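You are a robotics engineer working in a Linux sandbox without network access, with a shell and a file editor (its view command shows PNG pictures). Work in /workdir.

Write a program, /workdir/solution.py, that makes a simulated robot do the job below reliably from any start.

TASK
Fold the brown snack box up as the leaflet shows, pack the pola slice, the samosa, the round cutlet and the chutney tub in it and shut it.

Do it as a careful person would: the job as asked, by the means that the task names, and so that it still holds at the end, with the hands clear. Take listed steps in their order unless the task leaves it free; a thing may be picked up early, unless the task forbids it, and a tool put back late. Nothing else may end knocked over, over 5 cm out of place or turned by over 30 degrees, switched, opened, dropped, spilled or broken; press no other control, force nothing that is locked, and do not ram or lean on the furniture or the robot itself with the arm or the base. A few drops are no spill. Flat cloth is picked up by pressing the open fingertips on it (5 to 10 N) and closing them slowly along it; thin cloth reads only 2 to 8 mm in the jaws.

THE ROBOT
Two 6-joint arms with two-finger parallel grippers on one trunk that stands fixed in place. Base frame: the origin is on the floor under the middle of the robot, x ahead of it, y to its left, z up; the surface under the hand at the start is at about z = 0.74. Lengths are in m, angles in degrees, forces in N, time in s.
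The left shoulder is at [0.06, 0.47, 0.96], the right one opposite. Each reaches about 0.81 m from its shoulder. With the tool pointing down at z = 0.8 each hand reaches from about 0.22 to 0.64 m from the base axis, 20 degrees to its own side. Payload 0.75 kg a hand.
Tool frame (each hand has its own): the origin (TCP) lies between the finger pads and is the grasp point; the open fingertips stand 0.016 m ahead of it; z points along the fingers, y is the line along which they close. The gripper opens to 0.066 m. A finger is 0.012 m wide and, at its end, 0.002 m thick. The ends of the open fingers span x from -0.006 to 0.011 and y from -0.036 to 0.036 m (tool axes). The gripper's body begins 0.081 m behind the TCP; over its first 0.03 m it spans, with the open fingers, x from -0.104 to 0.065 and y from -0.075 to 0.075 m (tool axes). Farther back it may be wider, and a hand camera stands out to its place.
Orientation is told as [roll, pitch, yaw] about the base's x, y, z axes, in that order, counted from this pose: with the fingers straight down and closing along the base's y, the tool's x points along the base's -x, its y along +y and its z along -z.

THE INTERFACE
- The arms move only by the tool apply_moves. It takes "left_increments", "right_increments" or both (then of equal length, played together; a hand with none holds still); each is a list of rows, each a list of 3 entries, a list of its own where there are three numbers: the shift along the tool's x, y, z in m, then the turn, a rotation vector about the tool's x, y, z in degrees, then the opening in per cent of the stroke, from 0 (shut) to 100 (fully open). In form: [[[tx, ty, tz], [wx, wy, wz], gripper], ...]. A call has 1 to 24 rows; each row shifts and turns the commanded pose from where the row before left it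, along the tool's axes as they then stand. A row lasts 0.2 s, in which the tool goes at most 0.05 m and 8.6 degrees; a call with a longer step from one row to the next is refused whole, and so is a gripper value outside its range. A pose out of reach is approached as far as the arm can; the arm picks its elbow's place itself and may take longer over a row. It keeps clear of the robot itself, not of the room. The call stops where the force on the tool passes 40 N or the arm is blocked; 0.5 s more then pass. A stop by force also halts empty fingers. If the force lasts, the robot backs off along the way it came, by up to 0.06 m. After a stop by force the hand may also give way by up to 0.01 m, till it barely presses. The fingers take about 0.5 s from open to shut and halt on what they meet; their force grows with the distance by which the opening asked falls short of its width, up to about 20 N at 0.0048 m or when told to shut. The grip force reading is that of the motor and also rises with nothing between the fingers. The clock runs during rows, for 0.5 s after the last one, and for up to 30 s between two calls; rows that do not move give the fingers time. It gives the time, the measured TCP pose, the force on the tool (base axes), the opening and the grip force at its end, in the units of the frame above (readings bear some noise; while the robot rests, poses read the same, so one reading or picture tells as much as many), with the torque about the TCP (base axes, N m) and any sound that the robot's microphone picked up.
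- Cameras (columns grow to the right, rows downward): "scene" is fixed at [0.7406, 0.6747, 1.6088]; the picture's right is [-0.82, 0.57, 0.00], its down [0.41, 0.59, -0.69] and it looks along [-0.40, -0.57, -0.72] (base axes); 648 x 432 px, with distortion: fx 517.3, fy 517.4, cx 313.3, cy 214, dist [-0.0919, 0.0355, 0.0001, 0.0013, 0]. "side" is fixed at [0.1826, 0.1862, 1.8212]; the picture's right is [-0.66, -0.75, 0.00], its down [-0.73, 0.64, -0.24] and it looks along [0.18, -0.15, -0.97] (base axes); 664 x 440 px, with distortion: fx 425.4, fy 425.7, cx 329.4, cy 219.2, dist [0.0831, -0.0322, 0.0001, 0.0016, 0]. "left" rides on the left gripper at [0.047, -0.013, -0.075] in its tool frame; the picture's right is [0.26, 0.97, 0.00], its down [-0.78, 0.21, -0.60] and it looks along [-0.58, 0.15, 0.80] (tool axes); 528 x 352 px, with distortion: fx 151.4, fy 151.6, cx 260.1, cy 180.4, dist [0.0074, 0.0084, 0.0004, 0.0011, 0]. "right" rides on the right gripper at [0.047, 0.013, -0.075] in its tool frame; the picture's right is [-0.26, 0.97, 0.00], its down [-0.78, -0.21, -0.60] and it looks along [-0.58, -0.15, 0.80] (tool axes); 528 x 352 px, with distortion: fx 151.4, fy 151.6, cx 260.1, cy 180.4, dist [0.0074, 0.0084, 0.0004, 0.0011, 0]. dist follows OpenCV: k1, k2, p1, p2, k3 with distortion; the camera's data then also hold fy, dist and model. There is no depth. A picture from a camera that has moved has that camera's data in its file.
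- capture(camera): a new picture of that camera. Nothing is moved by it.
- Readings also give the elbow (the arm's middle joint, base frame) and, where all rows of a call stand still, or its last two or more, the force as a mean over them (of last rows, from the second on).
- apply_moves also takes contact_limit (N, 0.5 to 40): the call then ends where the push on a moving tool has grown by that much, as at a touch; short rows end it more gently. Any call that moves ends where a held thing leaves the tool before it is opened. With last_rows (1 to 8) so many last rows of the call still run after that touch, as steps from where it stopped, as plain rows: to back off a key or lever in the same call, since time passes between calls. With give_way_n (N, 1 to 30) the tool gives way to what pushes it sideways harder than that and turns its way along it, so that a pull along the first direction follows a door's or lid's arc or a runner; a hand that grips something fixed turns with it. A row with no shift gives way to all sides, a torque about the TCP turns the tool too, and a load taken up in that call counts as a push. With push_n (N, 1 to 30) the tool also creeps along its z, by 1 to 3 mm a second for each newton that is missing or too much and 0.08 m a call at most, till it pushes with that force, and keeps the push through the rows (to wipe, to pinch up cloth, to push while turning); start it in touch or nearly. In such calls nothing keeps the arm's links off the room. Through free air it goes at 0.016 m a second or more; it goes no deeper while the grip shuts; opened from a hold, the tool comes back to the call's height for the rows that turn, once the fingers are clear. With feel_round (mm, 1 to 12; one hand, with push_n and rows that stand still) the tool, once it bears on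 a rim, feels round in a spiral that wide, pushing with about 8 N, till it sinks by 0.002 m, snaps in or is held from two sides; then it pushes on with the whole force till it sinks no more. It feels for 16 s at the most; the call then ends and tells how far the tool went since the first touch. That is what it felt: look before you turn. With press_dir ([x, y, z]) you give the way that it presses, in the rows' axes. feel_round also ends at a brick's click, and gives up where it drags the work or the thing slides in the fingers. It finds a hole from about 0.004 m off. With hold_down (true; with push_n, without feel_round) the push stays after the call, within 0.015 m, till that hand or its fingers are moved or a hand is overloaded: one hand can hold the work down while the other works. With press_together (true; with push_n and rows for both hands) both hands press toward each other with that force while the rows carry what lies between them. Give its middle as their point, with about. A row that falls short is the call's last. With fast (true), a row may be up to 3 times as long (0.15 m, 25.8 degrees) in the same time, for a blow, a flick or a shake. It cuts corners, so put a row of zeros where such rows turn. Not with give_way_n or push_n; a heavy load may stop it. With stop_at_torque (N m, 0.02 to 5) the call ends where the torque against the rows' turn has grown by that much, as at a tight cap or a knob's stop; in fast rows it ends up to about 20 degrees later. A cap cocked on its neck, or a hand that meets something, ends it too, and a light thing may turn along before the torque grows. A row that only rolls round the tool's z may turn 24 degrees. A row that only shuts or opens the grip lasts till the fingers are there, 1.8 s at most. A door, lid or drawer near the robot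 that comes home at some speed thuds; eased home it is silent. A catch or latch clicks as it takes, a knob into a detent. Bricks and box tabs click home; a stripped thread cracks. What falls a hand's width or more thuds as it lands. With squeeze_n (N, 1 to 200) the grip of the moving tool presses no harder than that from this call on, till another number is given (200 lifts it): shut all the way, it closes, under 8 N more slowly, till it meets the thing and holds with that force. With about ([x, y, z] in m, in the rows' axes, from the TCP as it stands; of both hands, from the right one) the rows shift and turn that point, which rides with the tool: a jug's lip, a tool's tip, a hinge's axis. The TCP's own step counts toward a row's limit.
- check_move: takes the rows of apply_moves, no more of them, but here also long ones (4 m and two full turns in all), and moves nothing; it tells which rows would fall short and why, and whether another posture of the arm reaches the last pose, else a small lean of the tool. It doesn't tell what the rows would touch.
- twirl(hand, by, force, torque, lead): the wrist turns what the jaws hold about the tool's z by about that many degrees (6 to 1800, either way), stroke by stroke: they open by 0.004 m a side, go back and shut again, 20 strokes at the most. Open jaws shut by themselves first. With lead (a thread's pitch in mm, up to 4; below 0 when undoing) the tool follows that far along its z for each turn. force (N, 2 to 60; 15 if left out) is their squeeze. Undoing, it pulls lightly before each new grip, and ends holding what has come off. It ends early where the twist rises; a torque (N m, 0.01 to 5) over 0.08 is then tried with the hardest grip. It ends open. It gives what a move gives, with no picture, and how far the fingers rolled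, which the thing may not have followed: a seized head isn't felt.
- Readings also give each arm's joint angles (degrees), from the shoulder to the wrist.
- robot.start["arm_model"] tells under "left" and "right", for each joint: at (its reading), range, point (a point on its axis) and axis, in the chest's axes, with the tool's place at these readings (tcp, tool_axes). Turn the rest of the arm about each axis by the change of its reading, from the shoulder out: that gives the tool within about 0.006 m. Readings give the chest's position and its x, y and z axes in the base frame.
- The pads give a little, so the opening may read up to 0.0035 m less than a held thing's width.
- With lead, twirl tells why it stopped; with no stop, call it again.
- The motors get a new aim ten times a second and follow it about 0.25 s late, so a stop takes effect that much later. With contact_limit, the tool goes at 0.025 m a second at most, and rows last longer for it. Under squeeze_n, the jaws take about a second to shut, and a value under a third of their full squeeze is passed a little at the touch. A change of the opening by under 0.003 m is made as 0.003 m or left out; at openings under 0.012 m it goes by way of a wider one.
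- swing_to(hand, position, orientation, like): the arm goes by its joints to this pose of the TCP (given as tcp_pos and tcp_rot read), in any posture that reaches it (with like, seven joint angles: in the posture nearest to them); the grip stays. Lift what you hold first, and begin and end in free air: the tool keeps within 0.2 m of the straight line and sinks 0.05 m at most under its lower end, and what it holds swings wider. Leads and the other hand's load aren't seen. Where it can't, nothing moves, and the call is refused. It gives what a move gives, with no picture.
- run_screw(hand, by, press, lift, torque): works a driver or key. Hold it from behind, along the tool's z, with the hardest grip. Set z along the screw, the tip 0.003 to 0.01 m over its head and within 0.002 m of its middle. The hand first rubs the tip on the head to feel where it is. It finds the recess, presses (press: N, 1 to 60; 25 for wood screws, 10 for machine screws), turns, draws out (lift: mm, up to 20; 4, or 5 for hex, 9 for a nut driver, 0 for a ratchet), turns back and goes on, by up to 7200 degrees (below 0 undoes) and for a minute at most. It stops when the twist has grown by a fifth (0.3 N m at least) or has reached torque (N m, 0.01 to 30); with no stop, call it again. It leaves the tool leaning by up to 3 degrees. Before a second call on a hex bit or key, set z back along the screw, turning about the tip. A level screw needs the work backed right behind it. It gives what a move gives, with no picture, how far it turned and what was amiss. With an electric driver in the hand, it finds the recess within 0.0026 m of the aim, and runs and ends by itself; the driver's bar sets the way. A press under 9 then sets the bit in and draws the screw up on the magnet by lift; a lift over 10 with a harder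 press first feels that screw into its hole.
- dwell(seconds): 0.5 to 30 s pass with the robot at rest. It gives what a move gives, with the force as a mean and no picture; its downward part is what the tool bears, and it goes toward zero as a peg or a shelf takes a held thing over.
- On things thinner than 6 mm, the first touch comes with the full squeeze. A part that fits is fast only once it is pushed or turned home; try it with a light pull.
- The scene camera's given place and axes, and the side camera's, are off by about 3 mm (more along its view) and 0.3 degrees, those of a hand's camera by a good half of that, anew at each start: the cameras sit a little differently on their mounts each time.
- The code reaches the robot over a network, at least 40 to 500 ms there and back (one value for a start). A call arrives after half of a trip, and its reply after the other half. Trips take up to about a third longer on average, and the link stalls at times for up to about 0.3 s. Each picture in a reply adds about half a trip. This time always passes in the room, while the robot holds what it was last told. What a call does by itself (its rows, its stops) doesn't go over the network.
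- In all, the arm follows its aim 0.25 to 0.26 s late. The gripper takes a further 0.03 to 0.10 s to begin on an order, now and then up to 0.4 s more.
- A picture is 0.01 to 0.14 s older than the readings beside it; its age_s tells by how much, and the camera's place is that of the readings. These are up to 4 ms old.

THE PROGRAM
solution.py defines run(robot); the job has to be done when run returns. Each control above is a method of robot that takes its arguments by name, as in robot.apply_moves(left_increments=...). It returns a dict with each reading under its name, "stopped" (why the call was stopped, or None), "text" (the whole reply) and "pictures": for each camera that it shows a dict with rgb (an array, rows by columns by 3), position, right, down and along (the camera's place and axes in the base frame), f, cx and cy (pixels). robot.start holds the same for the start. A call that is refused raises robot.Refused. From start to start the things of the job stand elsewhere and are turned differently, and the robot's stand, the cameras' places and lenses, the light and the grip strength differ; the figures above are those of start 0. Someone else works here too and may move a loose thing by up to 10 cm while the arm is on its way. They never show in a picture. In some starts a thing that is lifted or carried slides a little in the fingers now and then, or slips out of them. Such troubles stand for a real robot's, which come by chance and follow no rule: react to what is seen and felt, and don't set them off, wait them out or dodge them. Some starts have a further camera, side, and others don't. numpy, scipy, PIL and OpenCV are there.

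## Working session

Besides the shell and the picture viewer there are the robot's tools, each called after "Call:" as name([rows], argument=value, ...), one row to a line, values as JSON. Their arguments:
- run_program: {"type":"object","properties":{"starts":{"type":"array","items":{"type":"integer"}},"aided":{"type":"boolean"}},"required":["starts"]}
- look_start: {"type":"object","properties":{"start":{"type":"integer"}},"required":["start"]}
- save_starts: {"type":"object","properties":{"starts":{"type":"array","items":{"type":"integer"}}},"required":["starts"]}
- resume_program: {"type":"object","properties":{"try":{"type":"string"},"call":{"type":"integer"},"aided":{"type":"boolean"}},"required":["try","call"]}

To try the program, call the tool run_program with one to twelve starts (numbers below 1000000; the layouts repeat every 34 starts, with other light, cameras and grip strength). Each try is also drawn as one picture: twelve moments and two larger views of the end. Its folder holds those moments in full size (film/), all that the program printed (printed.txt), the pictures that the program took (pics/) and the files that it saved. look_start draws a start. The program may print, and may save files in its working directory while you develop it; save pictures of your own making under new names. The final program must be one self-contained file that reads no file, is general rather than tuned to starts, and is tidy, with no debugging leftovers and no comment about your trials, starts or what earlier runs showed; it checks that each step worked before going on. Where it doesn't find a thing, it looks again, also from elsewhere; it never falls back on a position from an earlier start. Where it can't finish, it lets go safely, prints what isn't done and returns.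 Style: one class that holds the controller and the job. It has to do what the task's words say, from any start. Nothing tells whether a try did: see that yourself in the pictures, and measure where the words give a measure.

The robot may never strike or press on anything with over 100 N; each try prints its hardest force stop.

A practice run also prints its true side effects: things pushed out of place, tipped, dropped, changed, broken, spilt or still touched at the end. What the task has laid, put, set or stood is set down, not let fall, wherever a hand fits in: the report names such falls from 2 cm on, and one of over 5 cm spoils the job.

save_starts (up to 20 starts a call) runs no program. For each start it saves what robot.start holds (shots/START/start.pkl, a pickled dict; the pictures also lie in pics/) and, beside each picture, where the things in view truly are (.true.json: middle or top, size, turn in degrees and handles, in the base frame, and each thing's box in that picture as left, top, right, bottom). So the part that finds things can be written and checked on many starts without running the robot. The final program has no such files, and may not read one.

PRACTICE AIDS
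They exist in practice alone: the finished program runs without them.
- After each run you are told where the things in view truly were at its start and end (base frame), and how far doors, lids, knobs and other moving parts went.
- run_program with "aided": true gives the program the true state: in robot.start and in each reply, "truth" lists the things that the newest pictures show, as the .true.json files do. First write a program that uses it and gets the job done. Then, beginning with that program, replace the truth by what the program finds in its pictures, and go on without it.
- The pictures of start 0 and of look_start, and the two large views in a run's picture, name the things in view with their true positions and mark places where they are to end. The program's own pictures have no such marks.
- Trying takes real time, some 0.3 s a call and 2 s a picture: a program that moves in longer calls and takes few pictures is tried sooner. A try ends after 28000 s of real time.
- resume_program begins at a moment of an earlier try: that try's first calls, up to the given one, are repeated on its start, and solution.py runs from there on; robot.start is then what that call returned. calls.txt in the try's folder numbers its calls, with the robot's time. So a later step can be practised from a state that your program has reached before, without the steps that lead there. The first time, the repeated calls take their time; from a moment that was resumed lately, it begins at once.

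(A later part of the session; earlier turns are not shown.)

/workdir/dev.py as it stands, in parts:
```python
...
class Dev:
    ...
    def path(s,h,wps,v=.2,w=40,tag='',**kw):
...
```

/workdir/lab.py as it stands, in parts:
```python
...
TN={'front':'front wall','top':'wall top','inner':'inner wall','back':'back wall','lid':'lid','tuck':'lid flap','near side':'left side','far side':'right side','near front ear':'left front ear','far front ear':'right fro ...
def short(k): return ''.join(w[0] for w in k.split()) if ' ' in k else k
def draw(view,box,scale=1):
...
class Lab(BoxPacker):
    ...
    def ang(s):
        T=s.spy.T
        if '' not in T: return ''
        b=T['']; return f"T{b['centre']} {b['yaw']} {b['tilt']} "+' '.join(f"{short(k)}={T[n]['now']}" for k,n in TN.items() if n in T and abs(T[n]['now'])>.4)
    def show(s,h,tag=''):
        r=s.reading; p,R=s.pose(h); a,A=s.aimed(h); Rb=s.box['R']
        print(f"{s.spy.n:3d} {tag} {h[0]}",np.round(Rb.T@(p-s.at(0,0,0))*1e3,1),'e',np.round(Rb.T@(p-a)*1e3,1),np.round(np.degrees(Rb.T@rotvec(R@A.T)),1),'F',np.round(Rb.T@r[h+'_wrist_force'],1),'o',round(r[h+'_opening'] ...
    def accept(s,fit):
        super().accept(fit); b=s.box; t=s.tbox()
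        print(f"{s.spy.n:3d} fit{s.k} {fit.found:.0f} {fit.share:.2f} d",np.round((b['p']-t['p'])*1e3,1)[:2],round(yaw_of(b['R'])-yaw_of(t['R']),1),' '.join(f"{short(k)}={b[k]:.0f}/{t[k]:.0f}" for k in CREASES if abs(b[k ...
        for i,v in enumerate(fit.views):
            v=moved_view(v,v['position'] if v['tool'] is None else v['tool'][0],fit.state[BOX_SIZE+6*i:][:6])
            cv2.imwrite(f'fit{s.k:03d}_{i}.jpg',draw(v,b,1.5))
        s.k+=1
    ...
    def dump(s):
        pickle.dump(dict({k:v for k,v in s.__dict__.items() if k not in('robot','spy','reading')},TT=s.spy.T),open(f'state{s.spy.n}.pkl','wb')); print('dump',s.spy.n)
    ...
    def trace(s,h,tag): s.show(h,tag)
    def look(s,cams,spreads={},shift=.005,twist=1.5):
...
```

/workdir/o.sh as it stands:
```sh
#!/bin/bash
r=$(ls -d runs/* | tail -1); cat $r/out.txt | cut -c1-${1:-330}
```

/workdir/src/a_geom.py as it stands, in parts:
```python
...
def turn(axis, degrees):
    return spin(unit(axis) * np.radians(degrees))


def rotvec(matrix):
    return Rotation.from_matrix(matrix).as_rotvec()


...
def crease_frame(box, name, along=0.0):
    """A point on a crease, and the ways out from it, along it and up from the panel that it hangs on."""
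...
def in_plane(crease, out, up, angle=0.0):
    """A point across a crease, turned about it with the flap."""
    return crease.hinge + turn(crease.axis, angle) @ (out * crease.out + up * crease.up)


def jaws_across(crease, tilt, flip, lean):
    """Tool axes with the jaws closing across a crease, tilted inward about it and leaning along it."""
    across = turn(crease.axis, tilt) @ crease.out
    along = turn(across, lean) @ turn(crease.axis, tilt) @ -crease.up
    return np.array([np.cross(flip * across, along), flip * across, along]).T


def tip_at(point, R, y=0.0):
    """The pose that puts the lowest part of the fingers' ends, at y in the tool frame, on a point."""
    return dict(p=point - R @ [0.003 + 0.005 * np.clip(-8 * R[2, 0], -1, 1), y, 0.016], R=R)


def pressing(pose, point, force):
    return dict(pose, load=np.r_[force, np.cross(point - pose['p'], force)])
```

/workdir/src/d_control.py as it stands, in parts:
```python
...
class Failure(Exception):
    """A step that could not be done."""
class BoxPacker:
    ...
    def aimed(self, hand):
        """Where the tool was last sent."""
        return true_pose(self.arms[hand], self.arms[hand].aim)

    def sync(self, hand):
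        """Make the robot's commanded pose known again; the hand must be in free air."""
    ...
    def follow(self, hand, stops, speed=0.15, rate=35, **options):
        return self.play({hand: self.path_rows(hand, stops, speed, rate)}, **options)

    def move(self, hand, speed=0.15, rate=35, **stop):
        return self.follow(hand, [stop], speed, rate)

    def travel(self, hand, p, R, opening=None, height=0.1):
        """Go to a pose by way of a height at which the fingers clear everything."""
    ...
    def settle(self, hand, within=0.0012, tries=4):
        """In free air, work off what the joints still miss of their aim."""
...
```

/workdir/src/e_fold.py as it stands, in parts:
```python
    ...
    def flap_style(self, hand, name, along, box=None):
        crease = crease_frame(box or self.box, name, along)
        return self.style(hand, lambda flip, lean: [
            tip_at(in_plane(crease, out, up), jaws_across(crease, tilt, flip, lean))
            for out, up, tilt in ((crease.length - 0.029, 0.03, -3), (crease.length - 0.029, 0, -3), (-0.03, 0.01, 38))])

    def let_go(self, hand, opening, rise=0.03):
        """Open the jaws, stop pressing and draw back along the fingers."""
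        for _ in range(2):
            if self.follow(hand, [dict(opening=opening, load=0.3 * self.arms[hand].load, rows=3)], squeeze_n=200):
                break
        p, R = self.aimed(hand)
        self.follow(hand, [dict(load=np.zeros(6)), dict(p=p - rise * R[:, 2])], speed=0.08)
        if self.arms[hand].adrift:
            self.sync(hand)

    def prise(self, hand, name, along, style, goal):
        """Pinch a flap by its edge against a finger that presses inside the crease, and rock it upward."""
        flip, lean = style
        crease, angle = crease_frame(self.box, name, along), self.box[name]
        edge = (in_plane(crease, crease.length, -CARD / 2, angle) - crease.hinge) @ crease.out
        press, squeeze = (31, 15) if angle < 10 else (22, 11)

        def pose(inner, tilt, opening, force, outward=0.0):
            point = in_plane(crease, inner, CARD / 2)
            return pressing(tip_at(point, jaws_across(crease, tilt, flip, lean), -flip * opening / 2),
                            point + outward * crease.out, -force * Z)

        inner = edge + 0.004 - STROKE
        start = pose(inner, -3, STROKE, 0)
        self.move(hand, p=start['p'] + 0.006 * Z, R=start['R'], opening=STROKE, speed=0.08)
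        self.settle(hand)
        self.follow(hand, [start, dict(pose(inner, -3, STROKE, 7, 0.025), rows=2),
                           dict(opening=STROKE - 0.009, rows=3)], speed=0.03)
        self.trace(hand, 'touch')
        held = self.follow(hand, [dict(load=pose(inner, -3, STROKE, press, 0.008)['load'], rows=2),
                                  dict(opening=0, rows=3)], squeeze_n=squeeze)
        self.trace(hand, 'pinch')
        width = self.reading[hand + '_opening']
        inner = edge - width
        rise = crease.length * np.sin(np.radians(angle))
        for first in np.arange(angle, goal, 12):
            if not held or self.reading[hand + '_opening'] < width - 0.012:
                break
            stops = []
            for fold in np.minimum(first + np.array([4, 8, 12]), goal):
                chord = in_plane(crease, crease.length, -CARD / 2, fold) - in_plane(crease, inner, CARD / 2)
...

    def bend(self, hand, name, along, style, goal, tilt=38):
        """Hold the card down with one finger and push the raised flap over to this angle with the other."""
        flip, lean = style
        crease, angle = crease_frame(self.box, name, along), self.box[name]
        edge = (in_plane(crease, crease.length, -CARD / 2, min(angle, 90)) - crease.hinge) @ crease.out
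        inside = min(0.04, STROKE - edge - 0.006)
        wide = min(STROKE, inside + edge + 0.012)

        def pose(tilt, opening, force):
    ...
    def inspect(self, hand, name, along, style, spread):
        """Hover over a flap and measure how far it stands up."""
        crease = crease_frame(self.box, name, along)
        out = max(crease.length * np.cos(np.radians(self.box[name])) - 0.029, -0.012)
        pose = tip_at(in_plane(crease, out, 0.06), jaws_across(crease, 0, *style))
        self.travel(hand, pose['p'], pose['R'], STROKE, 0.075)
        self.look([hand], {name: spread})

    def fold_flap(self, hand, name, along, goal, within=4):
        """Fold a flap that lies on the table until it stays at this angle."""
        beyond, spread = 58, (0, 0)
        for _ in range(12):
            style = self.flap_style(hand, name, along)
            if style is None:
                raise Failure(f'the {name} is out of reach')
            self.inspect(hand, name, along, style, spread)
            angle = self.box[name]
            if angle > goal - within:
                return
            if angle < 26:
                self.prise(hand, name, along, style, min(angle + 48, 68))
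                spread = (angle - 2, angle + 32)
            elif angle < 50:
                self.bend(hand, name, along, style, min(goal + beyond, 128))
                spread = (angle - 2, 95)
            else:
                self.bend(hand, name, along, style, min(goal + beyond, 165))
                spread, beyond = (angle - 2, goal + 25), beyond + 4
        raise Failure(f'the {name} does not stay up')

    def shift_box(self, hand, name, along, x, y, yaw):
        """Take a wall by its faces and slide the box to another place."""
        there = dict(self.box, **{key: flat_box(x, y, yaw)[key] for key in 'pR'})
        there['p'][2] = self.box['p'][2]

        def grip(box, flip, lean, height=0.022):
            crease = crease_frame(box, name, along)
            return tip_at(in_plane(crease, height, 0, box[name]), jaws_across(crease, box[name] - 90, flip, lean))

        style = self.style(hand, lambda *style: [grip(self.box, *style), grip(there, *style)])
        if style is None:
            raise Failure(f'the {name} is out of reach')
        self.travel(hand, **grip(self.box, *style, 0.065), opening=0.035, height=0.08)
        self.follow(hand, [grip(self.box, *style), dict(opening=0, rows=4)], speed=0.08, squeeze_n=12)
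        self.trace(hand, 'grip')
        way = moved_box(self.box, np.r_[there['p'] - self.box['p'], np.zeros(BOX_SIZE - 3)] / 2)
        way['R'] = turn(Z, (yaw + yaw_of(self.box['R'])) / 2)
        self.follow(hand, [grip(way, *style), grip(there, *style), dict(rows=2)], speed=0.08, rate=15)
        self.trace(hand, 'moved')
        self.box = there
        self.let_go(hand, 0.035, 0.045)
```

```bash
cd /workdir; ./o.sh 170
```

```text
 19 fit6 106 0.87 d [5.1 2.9] -0.3  cam [[-0.1, -0.0, -0.4]]
 25 touch l [117.5  45.1  17.9] e [ 1.7 -1.9  0.6] [-0.1 -0.4  0.1] F [-0.4  0.6  9.4] o 58.1 3.8 T[0.353, 0.113, 0.741] 0.0 0 
 26 pinch l [117.6  45.3  17.9] e [ 1.8 -1.7  0.6] [ 0.1 -0.6  0.1] F [-2.5  1.3 32.3] o 57.7 16.6 T[0.353, 0.113, 0.741] 0.0 0 
 27 rock 14 57 l [114.7  45.7  22.7] e [ 1.9 -1.3  0.4] [-0.4 -0.4  0. ] F [ 4.5 -4.1 20.5] o 57.2 14.2 T[0.353, 0.113, 0.741] 0.0 0 fs=12.1
 28 rock 26 56 l [101.3  46.5  23.2] e [-7.4 -0.5 -3.3] [0.  0.6 0.7] F [-3.4 -1.1 20. ] o 30.2 0.0 T[0.356, 0.113, 0.742] 0.0 0 fs=2.7
 32 fit7 96 0.82 d [5.3 2.3] 0.3 fs=4/3 cam [[-0.0, -0.1, -0.3]]
   scan far side 6.0 40.0 36.0 true 2.9
 36 touch l [115.7  46.9  17.7] e [-0.1 -0.1  0.5] [ 0.2 -0.2  0.3] F [-0.6  1.9  8.2] o 58.4 5.7 T[0.35, 0.115, 0.741] 0.0 0 fs=2.9
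 37 pinch l [115.8  47.1  17.7] e [0.  0.1 0.5] [ 0.3 -0.3  0.3] F [-0.1  0.9 30.5] o 58.1 15.6 T[0.35, 0.115, 0.741] 0.0 0 fs=3.0
 38 rock 16 57 l [112.6  47.4  22.7] e [0.1 0.4 0.4] [-0.1 -0.1  0.2] F [ 4.6 -2.7 18.2] o 57.5 14.5 T[0.35, 0.115, 0.741] 0.0 0 fs=14.9
 39 rock 28 57 l [107.7  49.5  25.6] e [-0.7  2.5 -0.9] [-0.2  0.1  0.8] F [ 5.9 -2.9 17.6] o 44.9 6.2 T[0.342, 0.116, 0.741] 1.0 0 front=0.5 fs=19.7
 40 rock 40 55 l [103.8  50.   28.6] e [ 0.4  3.  -1.1] [-0.7  0.6  1.5] F [ 7.6 -6.1 15.7] o 44.2 13.8 T[0.342, 0.116, 0.741] 1.0 0 front=0.5 fs=28.4
 41 rock 52 54 l [86.7 53.8 18.5] e [-11.1   6.8 -13.4] [-0.1  2.   1.8] F [ 1.6 -3.8  4.8] o 4.2 0.1 T[0.345, 0.119, 0.742] 2.0 0 fs=8.8
   reseed
 45 fit8 81 0.71 d [6.  1.9] 0.4 fs=9/9 cam [[-0.1, -0.0, -0.4]]
   scan far side 8.0 37.0 35.0 true 8.8
 47 touch l [115.4  48.1  17.2] e [-0.1  1.1 -0. ] [-0.  -0.1  0.6] F [ 1.7 -0.6  9.8] o 58.3 4.5 T[0.337, 0.114, 0.741] 2.0 0 fs=8.7
 48 pinch l [115.7  48.4  17.3] e [0.2 1.4 0.1] [-0.  -0.2  0.5] F [ 2.4 -1.6 28.4] o 57.7 15.1 T[0.338, 0.114, 0.741] 2.0 0 fs=8.8
 49 rock 21 57 l [112.4  48.3  22.1] e [ 0.1  1.3 -0.2] [-0.2  0.   0.5] F [ 4.3 -3.1 16.3] o 56.9 12.5 T[0.338, 0.114, 0.741] 2.0 0 fs=20.8
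 50 rock 33 56 l [108.5  50.5  25.2] e [ 0.4  3.5 -1.2] [-0.2  0.   1. ] F [ 6.2 -3.3 16.8] o 44.9 14.8 T[0.331, 0.115, 0.741] 3.0 0 fs=27.9
 51 rock 45 54 l [102.8  51.4  28. ] e [-0.3  4.4 -1.6] [-0.6  0.6  1.6] F [ 8.2 -4.6 15.4] o 44.6 14.3 T[0.33, 0.114, 0.741] 3.0 0 fs=37.1
 52 rock 57 53 l [98.2 51.6 30. ] e [ 0.7  4.6 -1.7] [-0.8  0.8  1.7] F [ 5.  -1.8 23.6] o 44.5 13.3 T[0.329, 0.114, 0.741] 4.0 0 fs=47.1
   reseed
 56 fit9 80 0.79 d [5.3 1.8] -0.4 fs=19/19 cam [[-0.0, -0.0, 0.1]]
   scan far side 19.0 39.0 36.0 true 18.7
 62 touch l [114.6  45.1  17.4] e [ 0.8 -1.9  0.2] [-0.3 -0.1  0.3] F [-2.6  2.7  8.5] o 57.4 2.0 T[0.327, 0.115, 0.741] 4.0 0 front=0.6 fs=18.7
 63 pinch l [114.8  45.1  17.4] e [ 1.  -1.9  0.2] [-0.1 -0.1  0.1] F [-1.2  1.4 22.2] o 55.6 9.8 T[0.327, 0.115, 0.741] 4.0 0 front=0.5 fs=18.7
 64 rock 31 54 l [112.   45.7  22.3] e [ 0.7 -1.3  0.3] [-0.3 -0.5  0.1] F [ 5.9 -4.   8.7] o 51.8 6.0 T[0.327, 0.115, 0.741] 4.0 0 front=0.5 fs=31.7
 65 rock 43 53 l [108.4  48.4  25.1] e [ 1.4  1.4 -0.8] [-0.4  0.1  0.9] F [ 5.9 -4.7 10.3] o 44.4 5.6 T[0.323, 0.116, 0.741] 4.0 0 fs=40.3
 66 rock 55 51 l [103.   49.9  27.2] e [ 1.   2.9 -1.5] [-0.6  0.5  1.2] F [ 6.3 -3.1 12. ] o 41.4 8.3 T[0.32, 0.116, 0.741] 5.0 0 fs=48.5
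 67 rock 67 49 l [98.2 49.7 29.1] e [ 1.7  2.7 -1.4] [-0.7  0.1  1.7] F [ 1.   0.1 22.6] o 41.0 8.6 T[0.32, 0.116, 0.741] 5.0 0 fs=59.1
   reseed
 71 fit10 75 0.78 d [4.3 1.6] -0.2 fs=27/27 cam [[-0.0, -0.0, 0.1]]
   scan far side 29.0 36.0 27.0 true 26.6
 73 press 17 l [112.7  47.4  18.2] e [-0.2  0.4 -0.2] [ 0.1 -0.   0.4] F [-1.2  1.6 27.4] o 66.0 0.1 T[0.314, 0.117, 0.741] 5.0 0 fs=26.6
 74 upright l [100.7  50.4  23.5] e [10.1  3.4  4.5] [-0.6 -1.3  1. ] F [ 7.  -1.  16.7] o 23.5 6.4 T[0.304, 0.117, 0.741] 5.0 0 front=0.5 fs=54.7
 75 over 128 11.9 l [79.6 50.  19.8] e [ 3.6  3.  -0.7] [-0.4 -0.2  1.5] F [ 1.9 -0.8 18.1] o 10.6 0.1 T[0.304, 0.116, 0.741] 6.0 0 fs=111.7
   reseed
 80 fit11 69 0.82 d [5.2 2.9] -0.4 fs=60/58 cam [[-0.0, 0.0, 0.0]]
   scan far side 61.0 32.0 4.0 true 57.6
 82 press 35 l [94.8 47.4 18.2] e [ 0.1  0.4 -0.3] [-0.1  0.2  0.3] F [-1.3  2.8 25.4] o 66.0 0.0 T[0.3, 0.115, 0.741] 6.0 0 front=0.5 fs=57.6
 83 upright l [84.2 47.4 19. ] e [2.7 0.4 0. ] [-0.  -0.5  0.2] F [ 3.9 -2.5 12.1] o 39.6 0.3 T[0.302, 0.115, 0.741] 6.0 0 front=0.7 fs=79.6
 84 over 140 21.4 l [68.  48.7 23.2] e [ 6.3  1.7 -0.2] [-0.6 -0.2  1.8] F [ 5.5 -3.5 15.5] o 20.6 0.1 T[0.299, 0.116, 0.741] 6.0 0 front=0.5 fs=127.5
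 89 fit12 78 0.83 d [6.9 3.4] -0.6 fs=69/65 cam [[0.2, 0.0, 0.2]]
   scan far side 70.0 31.0 1.0 true 65.2
 91 press 40 l [89.8 47.4 18.1] e [ 0.   0.4 -0.3] [0.2 0.  0.2] F [-0.4  1.  25. ] o 65.5 0.2 T[0.292, 0.115, 0.741] 6.0 0 front=0.6 fs=65.2
 92 upright l [80.9 47.8 18.8] e [ 1.9  0.8 -0.2] [ 0.1 -0.1  0. ] F [ 3.8 -3.8 11. ] o 45.4 0.2 T[0.294, 0.116, 0.741] 6.0 0 front=0.6 fs=77.3
 93 over 144 22.8 l [62.  49.2 23.6] e [ 4.8  2.2 -0.2] [-0.6 -0.1  1.8] F [ 3.9 -3.4 16. ] o 21.7 0.4 T[0.289, 0.116, 0.741] 6.0 0 front=0.5 fs=128.8
   reseed
 98 fit13 72 0.81 d [4.9 3. ] -0.3 fs=72/69 cam [[-0.0, -0.0, 0.1]]
   scan far side 70.0 28.0 2.0 true 69.4
100 press 40 l [88.8 47.8 18.1] e [-1.   0.7 -0.3] [ 0.2  0.1 -0.1] F [-1.2  3.6 26.1] o 65.8 0.6 T[0.284, 0.115, 0.741] 6.0 0 front=0.7 fs=69.4
101 upright l [80.6 48.3 18.9] e [ 1.6  1.3 -0.1] [ 0.2 -0.4  0.1] F [ 3.3 -2.4 12.5] o 45.5 0.2 T[0.286, 0.115, 0.741] 6.0 0 front=0.8 fs=80.4
102 over 148 20.8 l [63.7 50.8 22.7] e [ 7.3  3.8 -0.5] [-0.2 -0.5  1.6] F [ 4.4 -2.8 16.7] o 19.2 0.1 T[0.279, 0.115, 0.741] 6.0 0 fs=129.3 ffe=-1.3 fbe=-1.4
   reseed
107 fit14 65 0.72 d [5.8 3.6] -0.4 fs=75/73 ffe=-1/-1 fbe=-1/-1 cam [[-0.0, -0.0, 0.1]]
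   scan far side 76.0 29.0 2.0 true 72.6
110 press 40 l [90.6 49.  18.4] e [ 1.   1.9 -0. ] [ 0.2 -0.1  0.4] F [ 0.5  0.6 25.7] o 65.8 1.0 T[0.272, 0.114, 0.741] 6.0 0 front=0.7 fs=72.6 ffe=-1.1 fbe=-1.3
111 upright l [82.2 48.7 19. ] e [ 3.2  1.7 -0. ] [-0.1 -0.4  0.1] F [ 3.8 -3.  12.3] o 45.2 0.2 T[0.274, 0.115, 0.741] 6.0 0 front=0.8 fs=78.3 ffe=-1.1 fbe=-1.3
112 over 152 18.7 l [62.9 51.3 22.5] e [ 7.3  4.3 -0.1] [-0.3  0.3  2. ] F [ 5.4 -0.8 16.2] o 18.0 1.0 T[0.266, 0.114, 0.741] 6.0 0 front=0.5 fs=130.2 ffe=-1.1 fbe=-1.3
   reseed
117 fit15 68 0.78 d [6.6 4.1] -0.5 fs=77/73 fbe=-1/-1 cam [[-0.0, -0.0, 0.1]]
   scan far side 76.0 29.0 7.0 true 73.4
120 press 40 l [88.8 46.6 18.5] e [-0.1 -0.4  0.1] [-0.1 -0.3  0. ] F [-1.   1.  25.4] o 65.8 0.0 T[0.259, 0.112, 0.741] 6.0 0 front=0.6 fs=73.4 ffe=-1.0 fbe=-1.3
121 upright l [79.9 46.5 19. ] e [ 0.9 -0.5  0. ] [-0.3 -0.6 -0.2] F [ 3.  -2.6 12.8] o 45.0 0.2 T[0.261, 0.112, 0.741] 6.0 0 front=0.6 fs=79.4 ffe=-0.9 fbe=-1.3
122 over 156 16.6 l [60.5 50.  21.8] e [ 5.8  3.  -0.2] [-0.4  0.1  1.4] F [ 6.4 -2.9 17.3] o 15.6 1.9 T[0.249, 0.113, 0.741] 6.0 0 fs=131.7 ffe=-0.9 fbe=-1.2
```

```bash
cd /workdir; python3 - <<'E'
s=open('src/e_fold.py').read()
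a=s.index('    def let_go'); b=s.index('    def bend(')
s=s[:a]+'''    def let_go(self, hand, opening, rise=0.03):
        """Ease the grip, stop pressing, open the jaws and draw back along the fingers."""
        for _ in range(2):
            eased = min(opening, max(self.reading[hand + '_opening'] + 0.005, 0.012))
            if self.follow(hand, [dict(opening=eased, rows=3)], squeeze_n=200):
                break
        p, R = self.aimed(hand)
        self.follow(hand, [dict(load=np.zeros(6)), dict(p=p - 0.004 * R[:, 2]), dict(opening=opening, rows=2),
                           dict(p=p - rise * R[:, 2])], speed=0.08)
        if self.arms[hand].adrift:
            self.sync(hand)

    def rock(self, hand, name, along, style, most=42):
        """With one finger pressing at the crease, shut the other on the flap's edge and rock both inward.

        A low flap is held by its edge and follows; a higher one slides into the jaws. Returns the angle reached."""
        flip, lean = style
        crease, angle = crease_frame(self.box, name, along), self.box[name]
        edge = (in_plane(crease, crease.length, -CARD / 2, min(angle, 90)) - crease.hinge) @ crease.out
        press, squeeze = (31, 15) if angle < 12 else (22, 14)

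        def pose(inner, tilt, opening, force, outward=0.0):
            point = in_plane(crease, inner, CARD / 2)
            return pressing(tip_at(point, jaws_across(crease, tilt, flip, lean), -flip * opening / 2),
                            point + outward * crease.out, -force * Z)

        wide = min(STROKE, max(edge + 0.012, 0.03))
        start = pose(-0.007, -3, wide, 0)
        self.move(hand, p=start['p'] + 0.006 * Z, R=start['R'], opening=wide, speed=0.08)
        self.settle(hand)
        self.follow(hand, [start, dict(pose(-0.007, -3, wide, 7, 0.02), rows=2),
                           dict(opening=edge + 0.002, rows=3)], speed=0.03)
        self.trace(hand, 'touch')
        least = edge - 0.012 if angle < 12 else 0
        held = self.follow(hand, [dict(load=pose(-0.003, -3, edge, press, 0.006)['load'], rows=2),
                                  dict(opening=least, rows=3 if least else 6)], squeeze_n=squeeze)
        self.trace(hand, 'pinch')
        reached = angle
        for first in np.arange(-3, most, (most + 3) / 4):
            width = self.reading[hand + '_opening']
            if not held or width < least + 0.003 * (least > 0):
                break
            reached = first + (angle + 3 if width > 0.012 else 88)
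            held = self.follow(hand, [pose(-0.002, first + (most + 3) * t / 4, width + 0.002, press if least else 14)
                                      for t in (1 / 3, 2 / 3, 1)], rate=30)
            self.trace(hand, f'rock {first + (most + 3) / 4:.0f}')
        width = self.reading[hand + '_opening']
        if held and width > least + 0.003 * (least > 0):
            reached = most + (angle + 3 if width > 0.012 else 88)
        if held and width < 0.025 and not least:
            self.follow(hand, [pose(-0.002, t, width + 0.002, 8) for t in np.linspace(most, -5, 6)[1:]], rate=45)
            self.trace(hand, 'back')
        self.let_go(hand, min(STROKE, width + 0.03), 0.02)
        self.trace(hand, f'off {reached:.0f}')
        return reached

'''+s[b:]
a=s.index('    def fold_flap'); b=s.index('    def shift_box')
s=s[:a]+'''    def fold_flap(self, hand, name, along, goal):
        """Fold a flap that lies on the table until it stays at this angle or beyond."""
        beyond, spread = 62, (0, 0)
        for _ in range(10):
            style = self.flap_style(hand, name, along)
            if style is None:
                raise Failure(f'the {name} is out of reach')
            self.inspect(hand, name, along, style, spread)
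            angle = self.box[name]
            if angle > goal:
                return
            if angle < 50 or goal < 80:
                self.rock(hand, name, along, style, 42 if angle < 50 else 46)
                spread = (angle - 2, 90)
            else:
                self.bend(hand, name, along, style, min(goal + beyond, 165))
                spread, beyond = (angle - 2, goal + 25), beyond + 4
        raise Failure(f'the {name} does not stay up')

'''+s[b:]
open('src/e_fold.py','w').write(s)
s=open('lab.py').read()
s=s.replace('''return f"T{b['centre']} {b['yaw']} {b['tilt']} "''','''return f"T{b['centre'][:2]} {b['yaw']:.0f} "+(f"tilt{b['tilt']} " if b['tilt'] else '')''').replace(">.4)",">1.5)")
s=s.replace('''np.round(Rb.T@(p-s.at(0,0,0))*1e3,1),'e',np.round(Rb.T@(p-a)*1e3,1),np.round(np.degrees(Rb.T@rotvec(R@A.T)),1),'F',np.round(Rb.T@r[h+'_wrist_force'],1),''','''I(Rb.T@(p-s.at(0,0,0))*1e3),'e',I(Rb.T@(p-a)*1e3),'F',I(Rb.T@r[h+'_wrist_force']),''').replace("r[h+'_grasp_force'],s.ang()","round(r[h+'_grasp_force']),s.ang()")
s=s.replace("def short(","def I(v): return ','.join(str(int(round(x))) for x in v)\ndef short(")
s=s.replace(''','cam',[np.round(fit.state[BOX_SIZE+6*i:][:3]*1e3,1).tolist() for i,v in enumerate(fit.views) if v['tool']])''',')')
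open('lab.py','w').write(s)
E
cat > solution.py <<'E'
import sys; sys.path.insert(0,'/workdir')
from ex import *
def run(robot):
    s=Lab(robot,'010_start3',16)
    for a in s.arms.values(): a.adrift=True
    s.fold_flap('left','far side',-.05,70); s.dump()
    s.shift_box('left','far side',-.06,.39,.2,-3); s.dump()
    s.fold_flap('left','near side',0,70); s.dump()
E
```

```text
(no output)
```

Call:
resume_program(try="010_start3", call=16, aided=true)

```text
start 3: the program ran to its end; ended at 281 s after 135 calls; force stops 0; side effects: none; picture: runs/023_start3/film.png
truly, at the start (base frame, m): brown snack box middle [0.351, 0.113, 0.741], turned 0.0 degrees; pola slice middle [0.344, -0.199, 0.761], turned 71.0 degrees; brown snack box inside top [0.351, 0.115, 0.743], turned 0.0 degrees; samosa middle [0.422, -0.225, 0.759], turned 71.0 degrees; round cutlet middle [0.502, -0.253, 0.759], turned -109.0 degrees; chutney tub middle [0.58, -0.28, 0.761], turned 71.0 degrees; brown snack box front wall middle [0.35, -0.012, 0.741], turned to -0.0 degrees (shut 90.0, open 0.0); brown snack box wall top middle [0.35, -0.04, 0.741], turned to -0.0 degrees (shut 90.0, open 0.0); brown snack box left side middle [0.23, 0.114, 0.741], turned to 0.0 degrees (shut 90.0, open 0.0); brown snack box right side middle [0.471, 0.113, 0.741], turned to 0.0 degrees (shut 90.0, open 0.0); brown snack box inner wall middle [0.35, -0.067, 0.741], turned to 0.0 degrees (shut 90.0, open 0.0); brown snack box left front ear middle [0.23, -0.013, 0.741], turned to -0.0 degrees (shut 90.0, open 0.0); brown snack box right front ear middle [0.471, -0.015, 0.741], turned to -0.0 degrees (shut 90.0, open 0.0); brown snack box back wall middle [0.351, 0.239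, 0.741], turned to -0.0 degrees (shut 90.0, open 0.0); small white board middle [0.462, -0.239, 0.745], turned 71.0 degrees; brown snack box left back ear middle [0.231, 0.239, 0.741], turned to 0.0 degrees (shut 90.0, open 0.0)
truly, at the end (base frame, m): brown snack box middle [0.394, 0.202, 0.741], turned -1.0 degrees; pola slice middle [0.344, -0.199, 0.761], turned 71.0 degrees; brown snack box inside top [0.394, 0.204, 0.743], turned -1.0 degrees; samosa middle [0.422, -0.225, 0.759], turned 71.0 degrees; round cutlet middle [0.502, -0.253, 0.759], turned -109.0 degrees; chutney tub middle [0.58, -0.28, 0.761], turned 71.0 degrees; brown snack box left side middle [0.289, 0.204, 0.764], turned to 69.1 degrees (shut 90.0, open 0.0); brown snack box left front ear middle [0.286, 0.077, 0.764], turned to 0.2 degrees (shut 90.0, open 0.0); brown snack box left back ear middle [0.292, 0.329, 0.764], turned to 0.1 degrees (shut 90.0, open 0.0); brown snack box front wall middle [0.391, 0.076, 0.742], turned to 0.2 degrees (shut 90.0, open 0.0); brown snack box back wall middle [0.396, 0.328, 0.741], turned to -0.0 degrees (shut 90.0, open 0.0); brown snack box wall top middle [0.39, 0.049, 0.742], turned to -0.0 degrees (shut 90.0, open 0.0); brown snack box right side middle [0.499, 0.199, 0.764], turned to 68.5 degrees (shut 90.0, open 0.0); brown snack box inner wall middle [0.39, 0.022, 0.742], turned to -0.0 degrees (shut 90.0, open 0.0); brown snack box right front ear middle [0.496, 0.072, 0.764], turned to -0.0 degrees (shut 90.0, open 0.0); brown snack box right back ear middle [0.502, 0.325, 0.764], turned to 0.2 degrees (shut 90.0, open 0.0)
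truly, parts that move: brown snack box front wall turns from 90 (shut) to 0 (open) degrees: -0 at the start, -0 to 0.4 on the way, 0.2 at the end; brown snack box wall top turns from 90 (shut) to 0 (open) degrees: -0 at the start, -0 to -0 on the way, -0 at the end; brown snack box left side turns from 90 (shut) to 0 (open) degrees: 0 at the start, 0 to 128.2 on the way, 69.1 at the end; brown snack box right side turns from 90 (shut) to 0 (open) degrees: 0 at the start, 0 to 128.7 on the way, 68.5 at the end; brown snack box inner wall turns from 90 (shut) to 0 (open) degrees: 0 at the start, 0 to 0 on the way, -0 at the end; brown snack box left front ear turns from 90 (shut) to 0 (open) degrees: -0 at the start, -0 to 0.2 on the way, 0.2 at the end; brown snack box right front ear turns from 90 (shut) to 0 (open) degrees: -0 at the start, -0 to -0 on the way, -0 at the end; brown snack box back wall turns from 90 (shut) to 0 (open) degrees: -0 at the start, -0.2 to 0.3 on the way, -0 at the end
```

```bash
cd /workdir; ./o.sh 170
```

```text
 19 fit6 106 0.87 d [4.9 3.1] -0.3 
 25 touch l 122,44,18 e 2,-3,0 F 1,-1,10 o 51.0 3 T[0.353, 0.113] 0 
 26 pinch l 122,44,18 e 2,-3,0 F 0,-1,33 o 50.6 16 T[0.353, 0.113] 0 
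 27 rock 8 l 118,44,23 e 0,-3,0 F 6,-4,22 o 50.2 14 T[0.353, 0.113] 0 fs=12.2
 28 rock 20 l 108,45,24 e -6,-2,-3 F 2,-2,21 o 33.8 0 T[0.354, 0.113] 0 fs=2.6
 30 off 13 l 108,47,45 e 1,0,-1 F 3,-4,-2 o 63.4 0 T[0.348, 0.115] 0 fs=2.6
 32 fit7 97 0.82 d [5.6 1.6] -0.3 fs=4/3
   scan far side 6.0 40.0 36.0 true 2.6
 38 touch l 121,48,18 e 1,1,0 F -1,2,11 o 51.1 7 T[0.351, 0.114] 0 fs=2.6
 39 pinch l 121,48,18 e 1,1,0 F 1,0,31 o 50.9 12 T[0.351, 0.114] 0 fs=2.7
 40 rock 8 l 118,48,23 e -1,1,0 F 4,-3,20 o 50.4 15 T[0.351, 0.114] 0 fs=14.6
 41 rock 20 l 114,49,26 e 0,2,0 F 5,-3,16 o 45.1 17 T[0.349, 0.114] 0 fs=24.7
 42 rock 31 l 110,49,29 e 3,2,1 F 8,-6,21 o 44.9 15 T[0.349, 0.114] 0 fs=35.3
 43 rock 42 l 104,49,32 e 3,2,1 F 5,-2,27 o 44.8 15 T[0.349, 0.114] 0 fs=46.0
 45 off 49 l 89,47,47 e 2,0,1 F 3,-2,-3 o 66.0 0 T[0.341, 0.115] 0 fs=18.0
 47 fit8 77 0.76 d [5.5 1.9] -0.1 fs=18/18
   scan far side 20.0 37.0 34.0 true 18.0
 52 touch l 119,45,18 e 0,-2,0 F -3,3,9 o 49.2 4 T[0.344, 0.114] 0 fs=17.9
 53 pinch l 119,45,18 e 0,-2,0 F -1,1,23 o 49.0 12 T[0.344, 0.114] 0 fs=17.7
 54 rock 8 l 116,46,22 e -2,-1,0 F 5,-3,6 o 42.2 12 T[0.342, 0.114] 0 fs=30.3
 55 rock 20 l 110,47,26 e 0,0,0 F 5,-2,7 o 41.3 12 T[0.34, 0.115] 1 fs=41.9
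 56 rock 31 l 104,48,29 e -1,1,1 F 5,-4,7 o 40.8 12 T[0.339, 0.115] 1 fs=53.1
 57 rock 42 l 99,48,30 e -1,1,1 F -2,1,18 o 40.6 13 T[0.339, 0.115] 1 fs=64.7
 59 off 63 l 85,46,44 e -1,-1,0 F 2,-3,-3 o 66.0 0 T[0.33, 0.116] 0 fs=31.5
   reseed
 61 fit9 77 0.80 d [4.8 1.8] 0.5 fs=32/32
   scan far side 31.0 37.0 18.0 true 31.5
 66 touch l 117,46,18 e 0,-1,0 F 1,0,11 o 43.7 2 T[0.333, 0.115] 0 fs=31.4
 67 pinch l 110,45,18 e -7,-2,0 F -11,4,26 o 24.0 10 T[0.334, 0.115] 0 fs=58.8
 68 rock 8 l 102,46,20 e -3,-1,-1 F 2,-3,9 o 10.9 5 T[0.333, 0.115] 0 fs=82.2
 69 rock 20 l 93,48,19 e -2,1,-1 F 5,-4,7 o 2.8 12 T[0.332, 0.116] 1 fs=102.6
 70 rock 31 l 88,49,18 e 0,2,0 F 3,-3,10 o 2.8 12 T[0.33, 0.116] 1 fs=113.7
 71 rock 42 l 86,49,17 e 0,2,0 F 1,-2,17 o 2.8 12 T[0.33, 0.116] 1 fs=124.1
 72 back l 98,47,20 e 0,0,1 F -3,3,11 o 2.4 13 T[0.33, 0.116] 1 fs=83.9
 74 off 130 l 101,47,38 e 1,0,-1 F 0,-1,-2 o 32.8 0 T[0.329, 0.117] 1 fs=64.8
 76 fit10 75 0.85 d [6.5 2.5] -0.5 fs=68/65
   scan far side 69.0 29.0 -1.0 true 64.8
 78 touch l 106,45,18 e 0,-2,0 F -3,2,10 o 22.3 1 T[0.332, 0.116] 1 fs=64.7
 79 pinch l 101,45,19 e -5,-2,0 F -8,4,25 o 2.8 12 T[0.333, 0.115] 1 fs=86.3
 80 rock 9 l 94,47,19 e 0,0,0 F 4,-3,6 o 2.2 14 T[0.331, 0.116] 1 fs=98.2
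 81 rock 22 l 91,48,19 e 0,1,0 F 4,-4,7 o 2.3 14 T[0.33, 0.117] 1 fs=107.5
 82 rock 34 l 87,48,18 e 0,1,1 F 0,0,18 o 2.6 15 T[0.33, 0.117] 1 fs=116.8
 83 rock 46 l 84,48,16 e 0,1,0 F 0,-2,19 o 2.5 15 T[0.33, 0.117] 1 fs=128.7
 84 back l 98,47,21 e 0,0,2 F -4,2,12 o 2.3 14 T[0.33, 0.118] 1 fs=84.5
 86 off 134 l 100,47,37 e 0,0,-2 F 0,0,-3 o 32.3 0 T[0.329, 0.118] 1 fs=69.2
 88 fit11 82 0.80 d [5.6 3.1] -0.2 fs=71/69
   scan far side 72.0 31.0 -11.0 true 69.2
dump 88
 90 grip l 104,56,35 e -4,-1,-3 F -1,0,1 o 2.2 14 T[0.326, 0.119] 1 fs=70.3
 91 moved l 167,129,38 e -1,1,0 F -7,3,1 o 2.2 14 T[0.384, 0.199] -3 tilt1 fs=70.3
dump 93
 95 fit12 56 0.63 d [4.6 1.4] 0.1 fs=69/69
101 touch l -123,-1,20 e -3,-2,1 F -7,7,17 o 51.0 6 T[0.381, 0.198] -3 fs=69.1
102 pinch l -122,0,20 e -2,-1,1 F -3,2,35 o 50.5 16 T[0.381, 0.198] -3 fs=69.1
103 rock 8 l -119,0,25 e -1,-2,1 F -3,-1,27 o 49.2 16 T[0.381, 0.198] -3 ns=11.9 fs=69.1
104 rock 20 l -114,-1,29 e -2,-2,1 F -5,0,33 o 48.7 14 T[0.381, 0.198] -3 ns=23.2 fs=69.1
105 rock 31 l -111,-1,32 e -4,-2,0 F -6,0,31 o 44.5 16 T[0.381, 0.198] -3 ns=33.0 fs=69.1
106 rock 42 l -105,-1,33 e -5,-2,1 F -7,-1,34 o 44.4 16 T[0.381, 0.198] -3 ns=43.9 fs=69.1
   !! 107 apply_moves None ["left hand out of reach, approached as far as the arm can: row 1 (row 1: the arm can't take that pose from this posture; short by 0.0 m and 3.
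110 off 45 l -93,13,41 e 0,0,0 F -2,2,3 o 65.8 0 T[0.389, 0.202] -3 ns=18.5 fs=68.9
112 fit13 53 0.71 d [5.4 1.3] -0.2 ns=19/18 fs=69/69
   scan near side 19.0 20.0 14.0 true 18.5
118 touch l -120,-1,20 e -1,-3,1 F -6,7,21 o 47.9 1 T[0.387, 0.201] -3 ns=18.4 fs=68.9
119 pinch l -120,-1,20 e 0,-3,1 F -6,6,31 o 47.8 13 T[0.387, 0.201] -3 ns=18.6 fs=68.9
120 rock 8 l -118,-1,25 e -1,-3,1 F -2,2,19 o 42.8 12 T[0.387, 0.201] -3 ns=30.7 fs=68.9
121 rock 20 l -113,-2,28 e -3,-3,1 F -7,3,22 o 42.5 11 T[0.387, 0.201] -3 ns=41.9 fs=68.9
122 rock 31 l -108,-2,31 e -3,-3,1 F -5,1,21 o 42.0 12 T[0.387, 0.201] -3 ns=53.4 fs=68.9
123 rock 42 l -102,-2,32 e -3,-3,1 F -6,0,21 o 41.5 12 T[0.387, 0.201] -3 ns=64.5 fs=68.9
125 off 64 l -87,11,44 e 0,0,0 F -1,1,-2 o 65.6 0 T[0.39, 0.202] -3 ns=32.2 fs=68.8
127 fit14 74 0.68 d [5.1 3.8] 0.0 ns=34/32 fs=69/69
   scan near side 32.0 30.0 7.0 true 32.2
129 touch l -115,-4,18 e 1,-1,0 F 0,2,17 o 43.6 4 T[0.387, 0.201] -3 ns=32.2 fs=68.8
130 pinch l -108,-3,19 e 8,0,1 F 7,1,21 o 21.4 11 T[0.384, 0.202] -3 ns=63.5 fs=68.8
131 rock 8 l -101,-4,20 e 3,-1,-1 F 1,0,10 o 8.2 4 T[0.383, 0.203] -3 ns=89.2 fs=68.7
132 rock 20 l -98,-5,19 e -4,-2,-1 F -6,2,17 o 2.8 12 T[0.384, 0.203] -3 ns=103.5 fs=68.7
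133 rock 31 l -94,-5,18 e -6,-2,0 F -8,2,19 o 2.6 13 T[0.384, 0.203] -3 ns=114.6 fs=68.7
134 rock 42 l -91,-5,16 e -5,-2,0 F -9,3,19 o 2.6 12 T[0.384, 0.202] -3 ns=124.9 fs=68.7
135 back l -100,-4,20 e -2,-1,1 F -1,-1,6 o 2.3 12 T[0.388, 0.203] -3 ns=84.7 fs=68.7
137 off 130 l -100,-5,39 e 0,-2,0 F 2,-2,-2 o 32.3 0 T[0.393, 0.203] -2 ns=65.5 fs=68.6
139 fit15 71 0.71 d [4.1 5.1] 1.0 ns=68/66 fs=68/69
   scan near side 68.0 27.0 8.0 true 65.5
141 touch l -105,-3,18 e 1,0,0 F 1,1,9 o 21.4 2 T[0.392, 0.202] -2 ns=65.4 fs=68.6
142 pinch l -102,-3,19 e 4,0,1 F 5,1,26 o 2.4 14 T[0.389, 0.202] -2 ns=85.5 fs=68.6
143 rock 9 l -98,-4,19 e -4,-1,0 F -7,5,21 o 2.2 13 T[0.389, 0.202] -2 ns=96.9 fs=68.6
144 rock 22 l -95,-4,19 e -5,-1,0 F -7,4,20 o 2.5 14 T[0.389, 0.202] -2 ns=105.6 fs=68.6
145 rock 34 l -92,-5,18 e -4,-2,0 F -7,2,21 o 2.4 14 T[0.389, 0.202] -2 ns=117.1 fs=68.6
146 rock 46 l -89,-5,16 e -4,-2,0 F -9,4,19 o 2.8 15 T[0.389, 0.202] -2 ns=128.2 fs=68.6
147 back l -100,-4,20 e -1,-1,1 F 1,-1,5 o 2.3 14 T[0.392, 0.202] -2 ns=84.5 fs=68.5
149 off 134 l -100,-4,39 e 0,-1,1 F 2,-2,-4 o 33.4 0 T[0.392, 0.202] -1 ns=69.1 fs=68.5
151 fit16 79 0.70 d [3.6 4. ] 0.2 ns=71/69 fs=67/68
   scan near side 72.0 27.0 -10.0 true 69.1
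dump 151
```

```bash
cd /workdir; cat >> src/e_fold.py <<'E'

    def turn_ear(self, hand, name, goal, press=3, bias=1.0):
        """Take an ear by its faces and turn it about its upright crease to this angle and back."""
        side, angle = PANELS[name]['parent'], self.box[name]
        crease = crease_frame(dict(self.box, **{side: 84}), name)
        down = -crease.axis * np.sign(crease.axis[2])
        lean = turn(np.cross(crease.out, Z), bias)

        def grip(fold, flip, depth=0.0, force=0.0):
            across = flip * turn(crease.axis, fold) @ crease.up
            R = np.array([np.cross(across, down), across, down]).T
            point = in_plane(crease, 0.043, 0, fold) + depth * down
            if force:
                R, point = lean @ R, crease.hinge + lean @ (point - crease.hinge)
            return pressing(tip_at(point, R), crease.hinge, force * down)

        folds = np.linspace(angle, goal, 2 + int((goal - angle) / 8))
        style = self.style(hand, lambda flip, _: [grip(fold, flip) for fold in np.linspace(angle, goal, 5)], (0,))
        if style is None:
            raise Failure(f'the {name} is out of reach')
        flip = style[0]
        over = grip(angle, flip, -0.04)
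        self.travel(hand, over['p'], over['R'], 0.04, 0.075)
        self.follow(hand, [grip(angle, flip), dict(opening=0, rows=4)], speed=0.08, squeeze_n=200)
        self.trace(hand, 'grip')
        for part in np.array_split(folds, 4):
            self.follow(hand, [grip(fold, flip, 0, press) for fold in part], rate=45)
            self.trace(hand, f'ear {part[-1]:.0f}')
        self.follow(hand, [grip(fold, flip, 0, press) for fold in np.linspace(goal, goal * 0.6, 7)[1:]], rate=45)
        self.trace(hand, 'back')
        self.let_go(hand, 0.03, 0.04)
        self.trace(hand, 'off')
E
cat > solution.py <<'E'
import sys; sys.path.insert(0,'/workdir')
from ex import *
def run(robot):
    s=Lab(robot,'023_start3',151)
    for n,pr,b in (('near back ear',3,1),('far back ear',8,1),('near front ear',.1,0)):
        s.turn_ear('left',n,140,pr,b); s.look(['left'],{n:(0,110)})
    s.dump()
E
```

```text
(no output)
```

Call:
resume_program(try="023_start3", call=151, aided=true)

```text
start 3: the program ran to its end; ended at 349 s after 31 calls; force stops 0; side effects: none; picture: runs/024_start3/film.png
truly, at the start (base frame, m): brown snack box middle [0.351, 0.113, 0.741], turned 0.0 degrees; pola slice middle [0.344, -0.199, 0.761], turned 71.0 degrees; brown snack box inside top [0.351, 0.115, 0.743], turned 0.0 degrees; samosa middle [0.422, -0.225, 0.759], turned 71.0 degrees; round cutlet middle [0.502, -0.253, 0.759], turned -109.0 degrees; chutney tub middle [0.58, -0.28, 0.761], turned 71.0 degrees; brown snack box front wall middle [0.35, -0.012, 0.741], turned to -0.0 degrees (shut 90.0, open 0.0); brown snack box wall top middle [0.35, -0.04, 0.741], turned to -0.0 degrees (shut 90.0, open 0.0); brown snack box left side middle [0.23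, 0.114, 0.741], turned to 0.0 degrees (shut 90.0, open 0.0); brown snack box right side middle [0.471, 0.113, 0.741], turned to 0.0 degrees (shut 90.0, open 0.0); brown snack box inner wall middle [0.35, -0.067, 0.741], turned to 0.0 degrees (shut 90.0, open 0.0); brown snack box left front ear middle [0.23, -0.013, 0.741], turned to -0.0 degrees (shut 90.0, open 0.0); brown snack box right front ear middle [0.471, -0.015, 0.741], turned to -0.0 degrees (shut 90.0, open 0.0); brown snack box back wall middle [0.351, 0.239, 0.741], turned to -0.0 degrees (shut 90.0, open 0.0); small white board middle [0.462, -0.239, 0.745], turned 71.0 degrees; brown snack box left back ear middle [0.231, 0.239, 0.741], turned to 0.0 degrees (shut 90.0, open 0.0)
truly, at the end (base frame, m): brown snack box middle [0.392, 0.2, 0.741], turned 2.0 degrees; pola slice middle [0.344, -0.199, 0.761], turned 71.0 degrees; brown snack box inside top [0.392, 0.202, 0.743], turned 2.0 degrees; samosa middle [0.422, -0.225, 0.759], turned 71.0 degrees; round cutlet middle [0.502, -0.253, 0.759], turned -109.0 degrees; chutney tub middle [0.58, -0.28, 0.761], turned 71.0 degrees; brown snack box left front ear middle [0.316, 0.089, 0.774], turned to 69.7 degrees (shut 90.0, open 0.0); brown snack box front wall middle [0.396, 0.074, 0.742], turned to 0.3 degrees (shut 90.0, open 0.0); brown snack box wall top middle [0.396, 0.047, 0.742], turned to 0.0 degrees (shut 90.0, open 0.0); brown snack box inner wall middle [0.397, 0.02, 0.742], turned to 0.0 degrees (shut 90.0, open 0.0); brown snack box left side middle [0.287, 0.197, 0.764], turned to 69.4 degrees (shut 90.0, open 0.0); brown snack box right front ear middle [0.501, 0.076, 0.764], turned to -0.0 degrees (shut 90.0, open 0.0); brown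 snack box right side middle [0.497, 0.203, 0.764], turned to 68.5 degrees (shut 90.0, open 0.0); brown snack box left back ear middle [0.307, 0.305, 0.773], turned to 70.1 degrees (shut 90.0, open 0.0); brown snack box back wall middle [0.388, 0.326, 0.741], turned to -0.0 degrees (shut 90.0, open 0.0); brown snack box right back ear middle [0.47, 0.309, 0.773], turned to 71.1 degrees (shut 90.0, open 0.0)
truly, parts that move: brown snack box front wall turns from 90 (shut) to 0 (open) degrees: -0 at the start, -0 to 0.7 on the way, 0.3 at the end; brown snack box wall top turns from 90 (shut) to 0 (open) degrees: -0 at the start, -0 to -0 on the way, 0 at the end; brown snack box left side turns from 90 (shut) to 0 (open) degrees: 0 at the start, 0 to 128.2 on the way, 69.4 at the end; brown snack box right side turns from 90 (shut) to 0 (open) degrees: 0 at the start, 0 to 128.7 on the way, 68.5 at the end; brown snack box inner wall turns from 90 (shut) to 0 (open) degrees: 0 at the start, 0 to 0 on the way, 0 at the end; brown snack box left front ear turns from 90 (shut) to 0 (open) degrees: -0 at the start, -0 to 136.6 on the way, 69.7 at the end; brown snack box right front ear turns from 90 (shut) to 0 (open) degrees: -0 at the start, -0 to -0 on the way, -0 at the end; brown snack box back wall turns from 90 (shut) to 0 (open) degrees: -0 at the start, -1 to 0.5 on the way, -0 at the end
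```

```bash
cd /workdir; ./o.sh 170
```

```text
154 grip l -101,143,39 e -1,-2,-2 F 1,0,2 o 1.9 33 T[0.39, 0.201] -2 tilt1 ns=83.2 fs=68.4
155 ear 31 l -75,139,42 e 0,-1,-2 F -2,1,2 o 1.9 33 T[0.391, 0.202] -3 ns=83.6 fs=68.4 nbe=28.5
156 ear 70 l -53,115,44 e 0,0,-2 F -3,1,0 o 1.8 33 T[0.391, 0.201] -3 ns=84.7 fs=68.4 nbe=67.3
157 ear 109 l -53,81,45 e 1,-1,0 F -2,2,1 o 1.9 33 T[0.392, 0.199] -3 tilt1 ns=85.2 fs=68.4 nbe=106.5
158 ear 140 l -68,60,42 e 2,-1,-1 F 2,-1,0 o 1.9 33 T[0.391, 0.198] -3 ns=85.7 fs=68.4 nbe=137.8
159 back l -50,101,46 e 1,-2,0 F 3,-2,-3 o 1.8 33 T[0.392, 0.199] -4 tilt1 ns=84.2 fs=68.4 nbe=81.2
161 off l -53,101,88 e 3,-2,2 F -1,0,-3 o 29.8 0 T[0.392, 0.199] -4 ns=69.2 fs=68.4 nbe=70.3
   reseed
162 fit17 117 0.80 d [4.6 1.3] 0.3 ns=70/69 nbe=71/70 fs=66/68
   scan near back ear 72.0 10.0 5.0 true 70.3
164 grip l 101,138,40 e 0,-1,-1 F 0,1,6 o 1.9 33 T[0.392, 0.196] -3 ns=68.9 fs=83.4 nbe=70.2 fbe=-1.6
165 ear 31 l 78,132,42 e 0,-3,-2 F 6,-2,2 o 1.8 33 T[0.392, 0.197] -3 ns=68.9 fs=84.7 nbe=70.2 fbe=29.6
166 ear 70 l 59,113,43 e -1,0,-2 F 6,-1,1 o 1.9 33 T[0.391, 0.197] -2 ns=68.9 fs=85.0 nbe=70.1 fbe=68.1
167 ear 109 l 58,86,43 e -2,2,-2 F -5,3,9 o 1.9 33 T[0.391, 0.197] -2 ns=68.9 fs=85.5 nbe=70.1 fbe=107.5
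168 ear 140 l 72,67,42 e -2,1,-2 F -5,3,9 o 2.2 33 T[0.392, 0.197] -2 ns=68.9 fs=87.2 nbe=70.1 fbe=139.7
169 back l 55,102,43 e -1,-1,-3 F 3,-2,2 o 1.9 33 T[0.391, 0.196] -2 ns=68.9 fs=85.7 nbe=70.1 fbe=81.9
171 off l 63,102,85 e 2,0,0 F 0,0,-4 o 29.9 0 T[0.391, 0.196] -2 ns=68.9 fs=68.6 nbe=70.1 fbe=71.3
172 fit18 74 0.89 d [3.5 2.3] 0.1 ns=69/69 nbe=70/70 fs=69/69 fbe=73/71
   scan far back ear 72.0 12.0 3.0 true 71.3
174 grip l -102,-142,37 e -1,2,-4 F -1,2,2 o 1.8 33 T[0.389, 0.195] -2 ns=83.2 fs=68.6 nbe=70.1 fbe=71.2
175 ear 31 l -75,-142,43 e 1,-2,-1 F -1,1,1 o 1.8 33 T[0.39, 0.192] 0 tilt1 ns=82.9 fs=68.6 nfe=28.7 nbe=70.1 fbe=71.2
176 ear 70 l -53,-117,45 e 1,-2,-1 F 2,-2,-2 o 1.8 33 T[0.392, 0.197] 1 tilt1 ns=83.1 fs=68.5 nfe=66.7 nbe=70.1 fbe=71.1
177 ear 109 l -52,-84,45 e 1,-2,-1 F 3,-5,-3 o 1.8 33 T[0.393, 0.202] 1 tilt1 ns=83.1 fs=68.5 nfe=105.0 nbe=70.1 fbe=71.1
178 ear 140 l -68,-63,44 e 2,-2,-1 F 3,-3,-2 o 1.8 33 T[0.39, 0.204] 1 tilt1 ns=83.0 fs=68.5 nfe=136.6 nbe=70.1 fbe=71.1
179 back l -50,-105,46 e 1,-1,0 F -2,4,1 o 1.8 33 T[0.392, 0.2] 2 tilt1 ns=83.1 fs=68.5 nfe=80.3 nbe=70.1 fbe=71.1
181 off l -53,-107,86 e 2,-3,0 F 1,-1,-3 o 29.8 0 T[0.392, 0.2] 2 ns=69.4 fs=68.5 nfe=69.7 nbe=70.1 fbe=71.1
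   reseed
182 fit19 107 0.63 d [2.8 2.2] -0.1 ns=71/69 nfe=69/70 nbe=70/70 fs=69/68 fbe=71/71
   scan near front ear 69.0 10.0 5.0 true 69.7
dump 182
```

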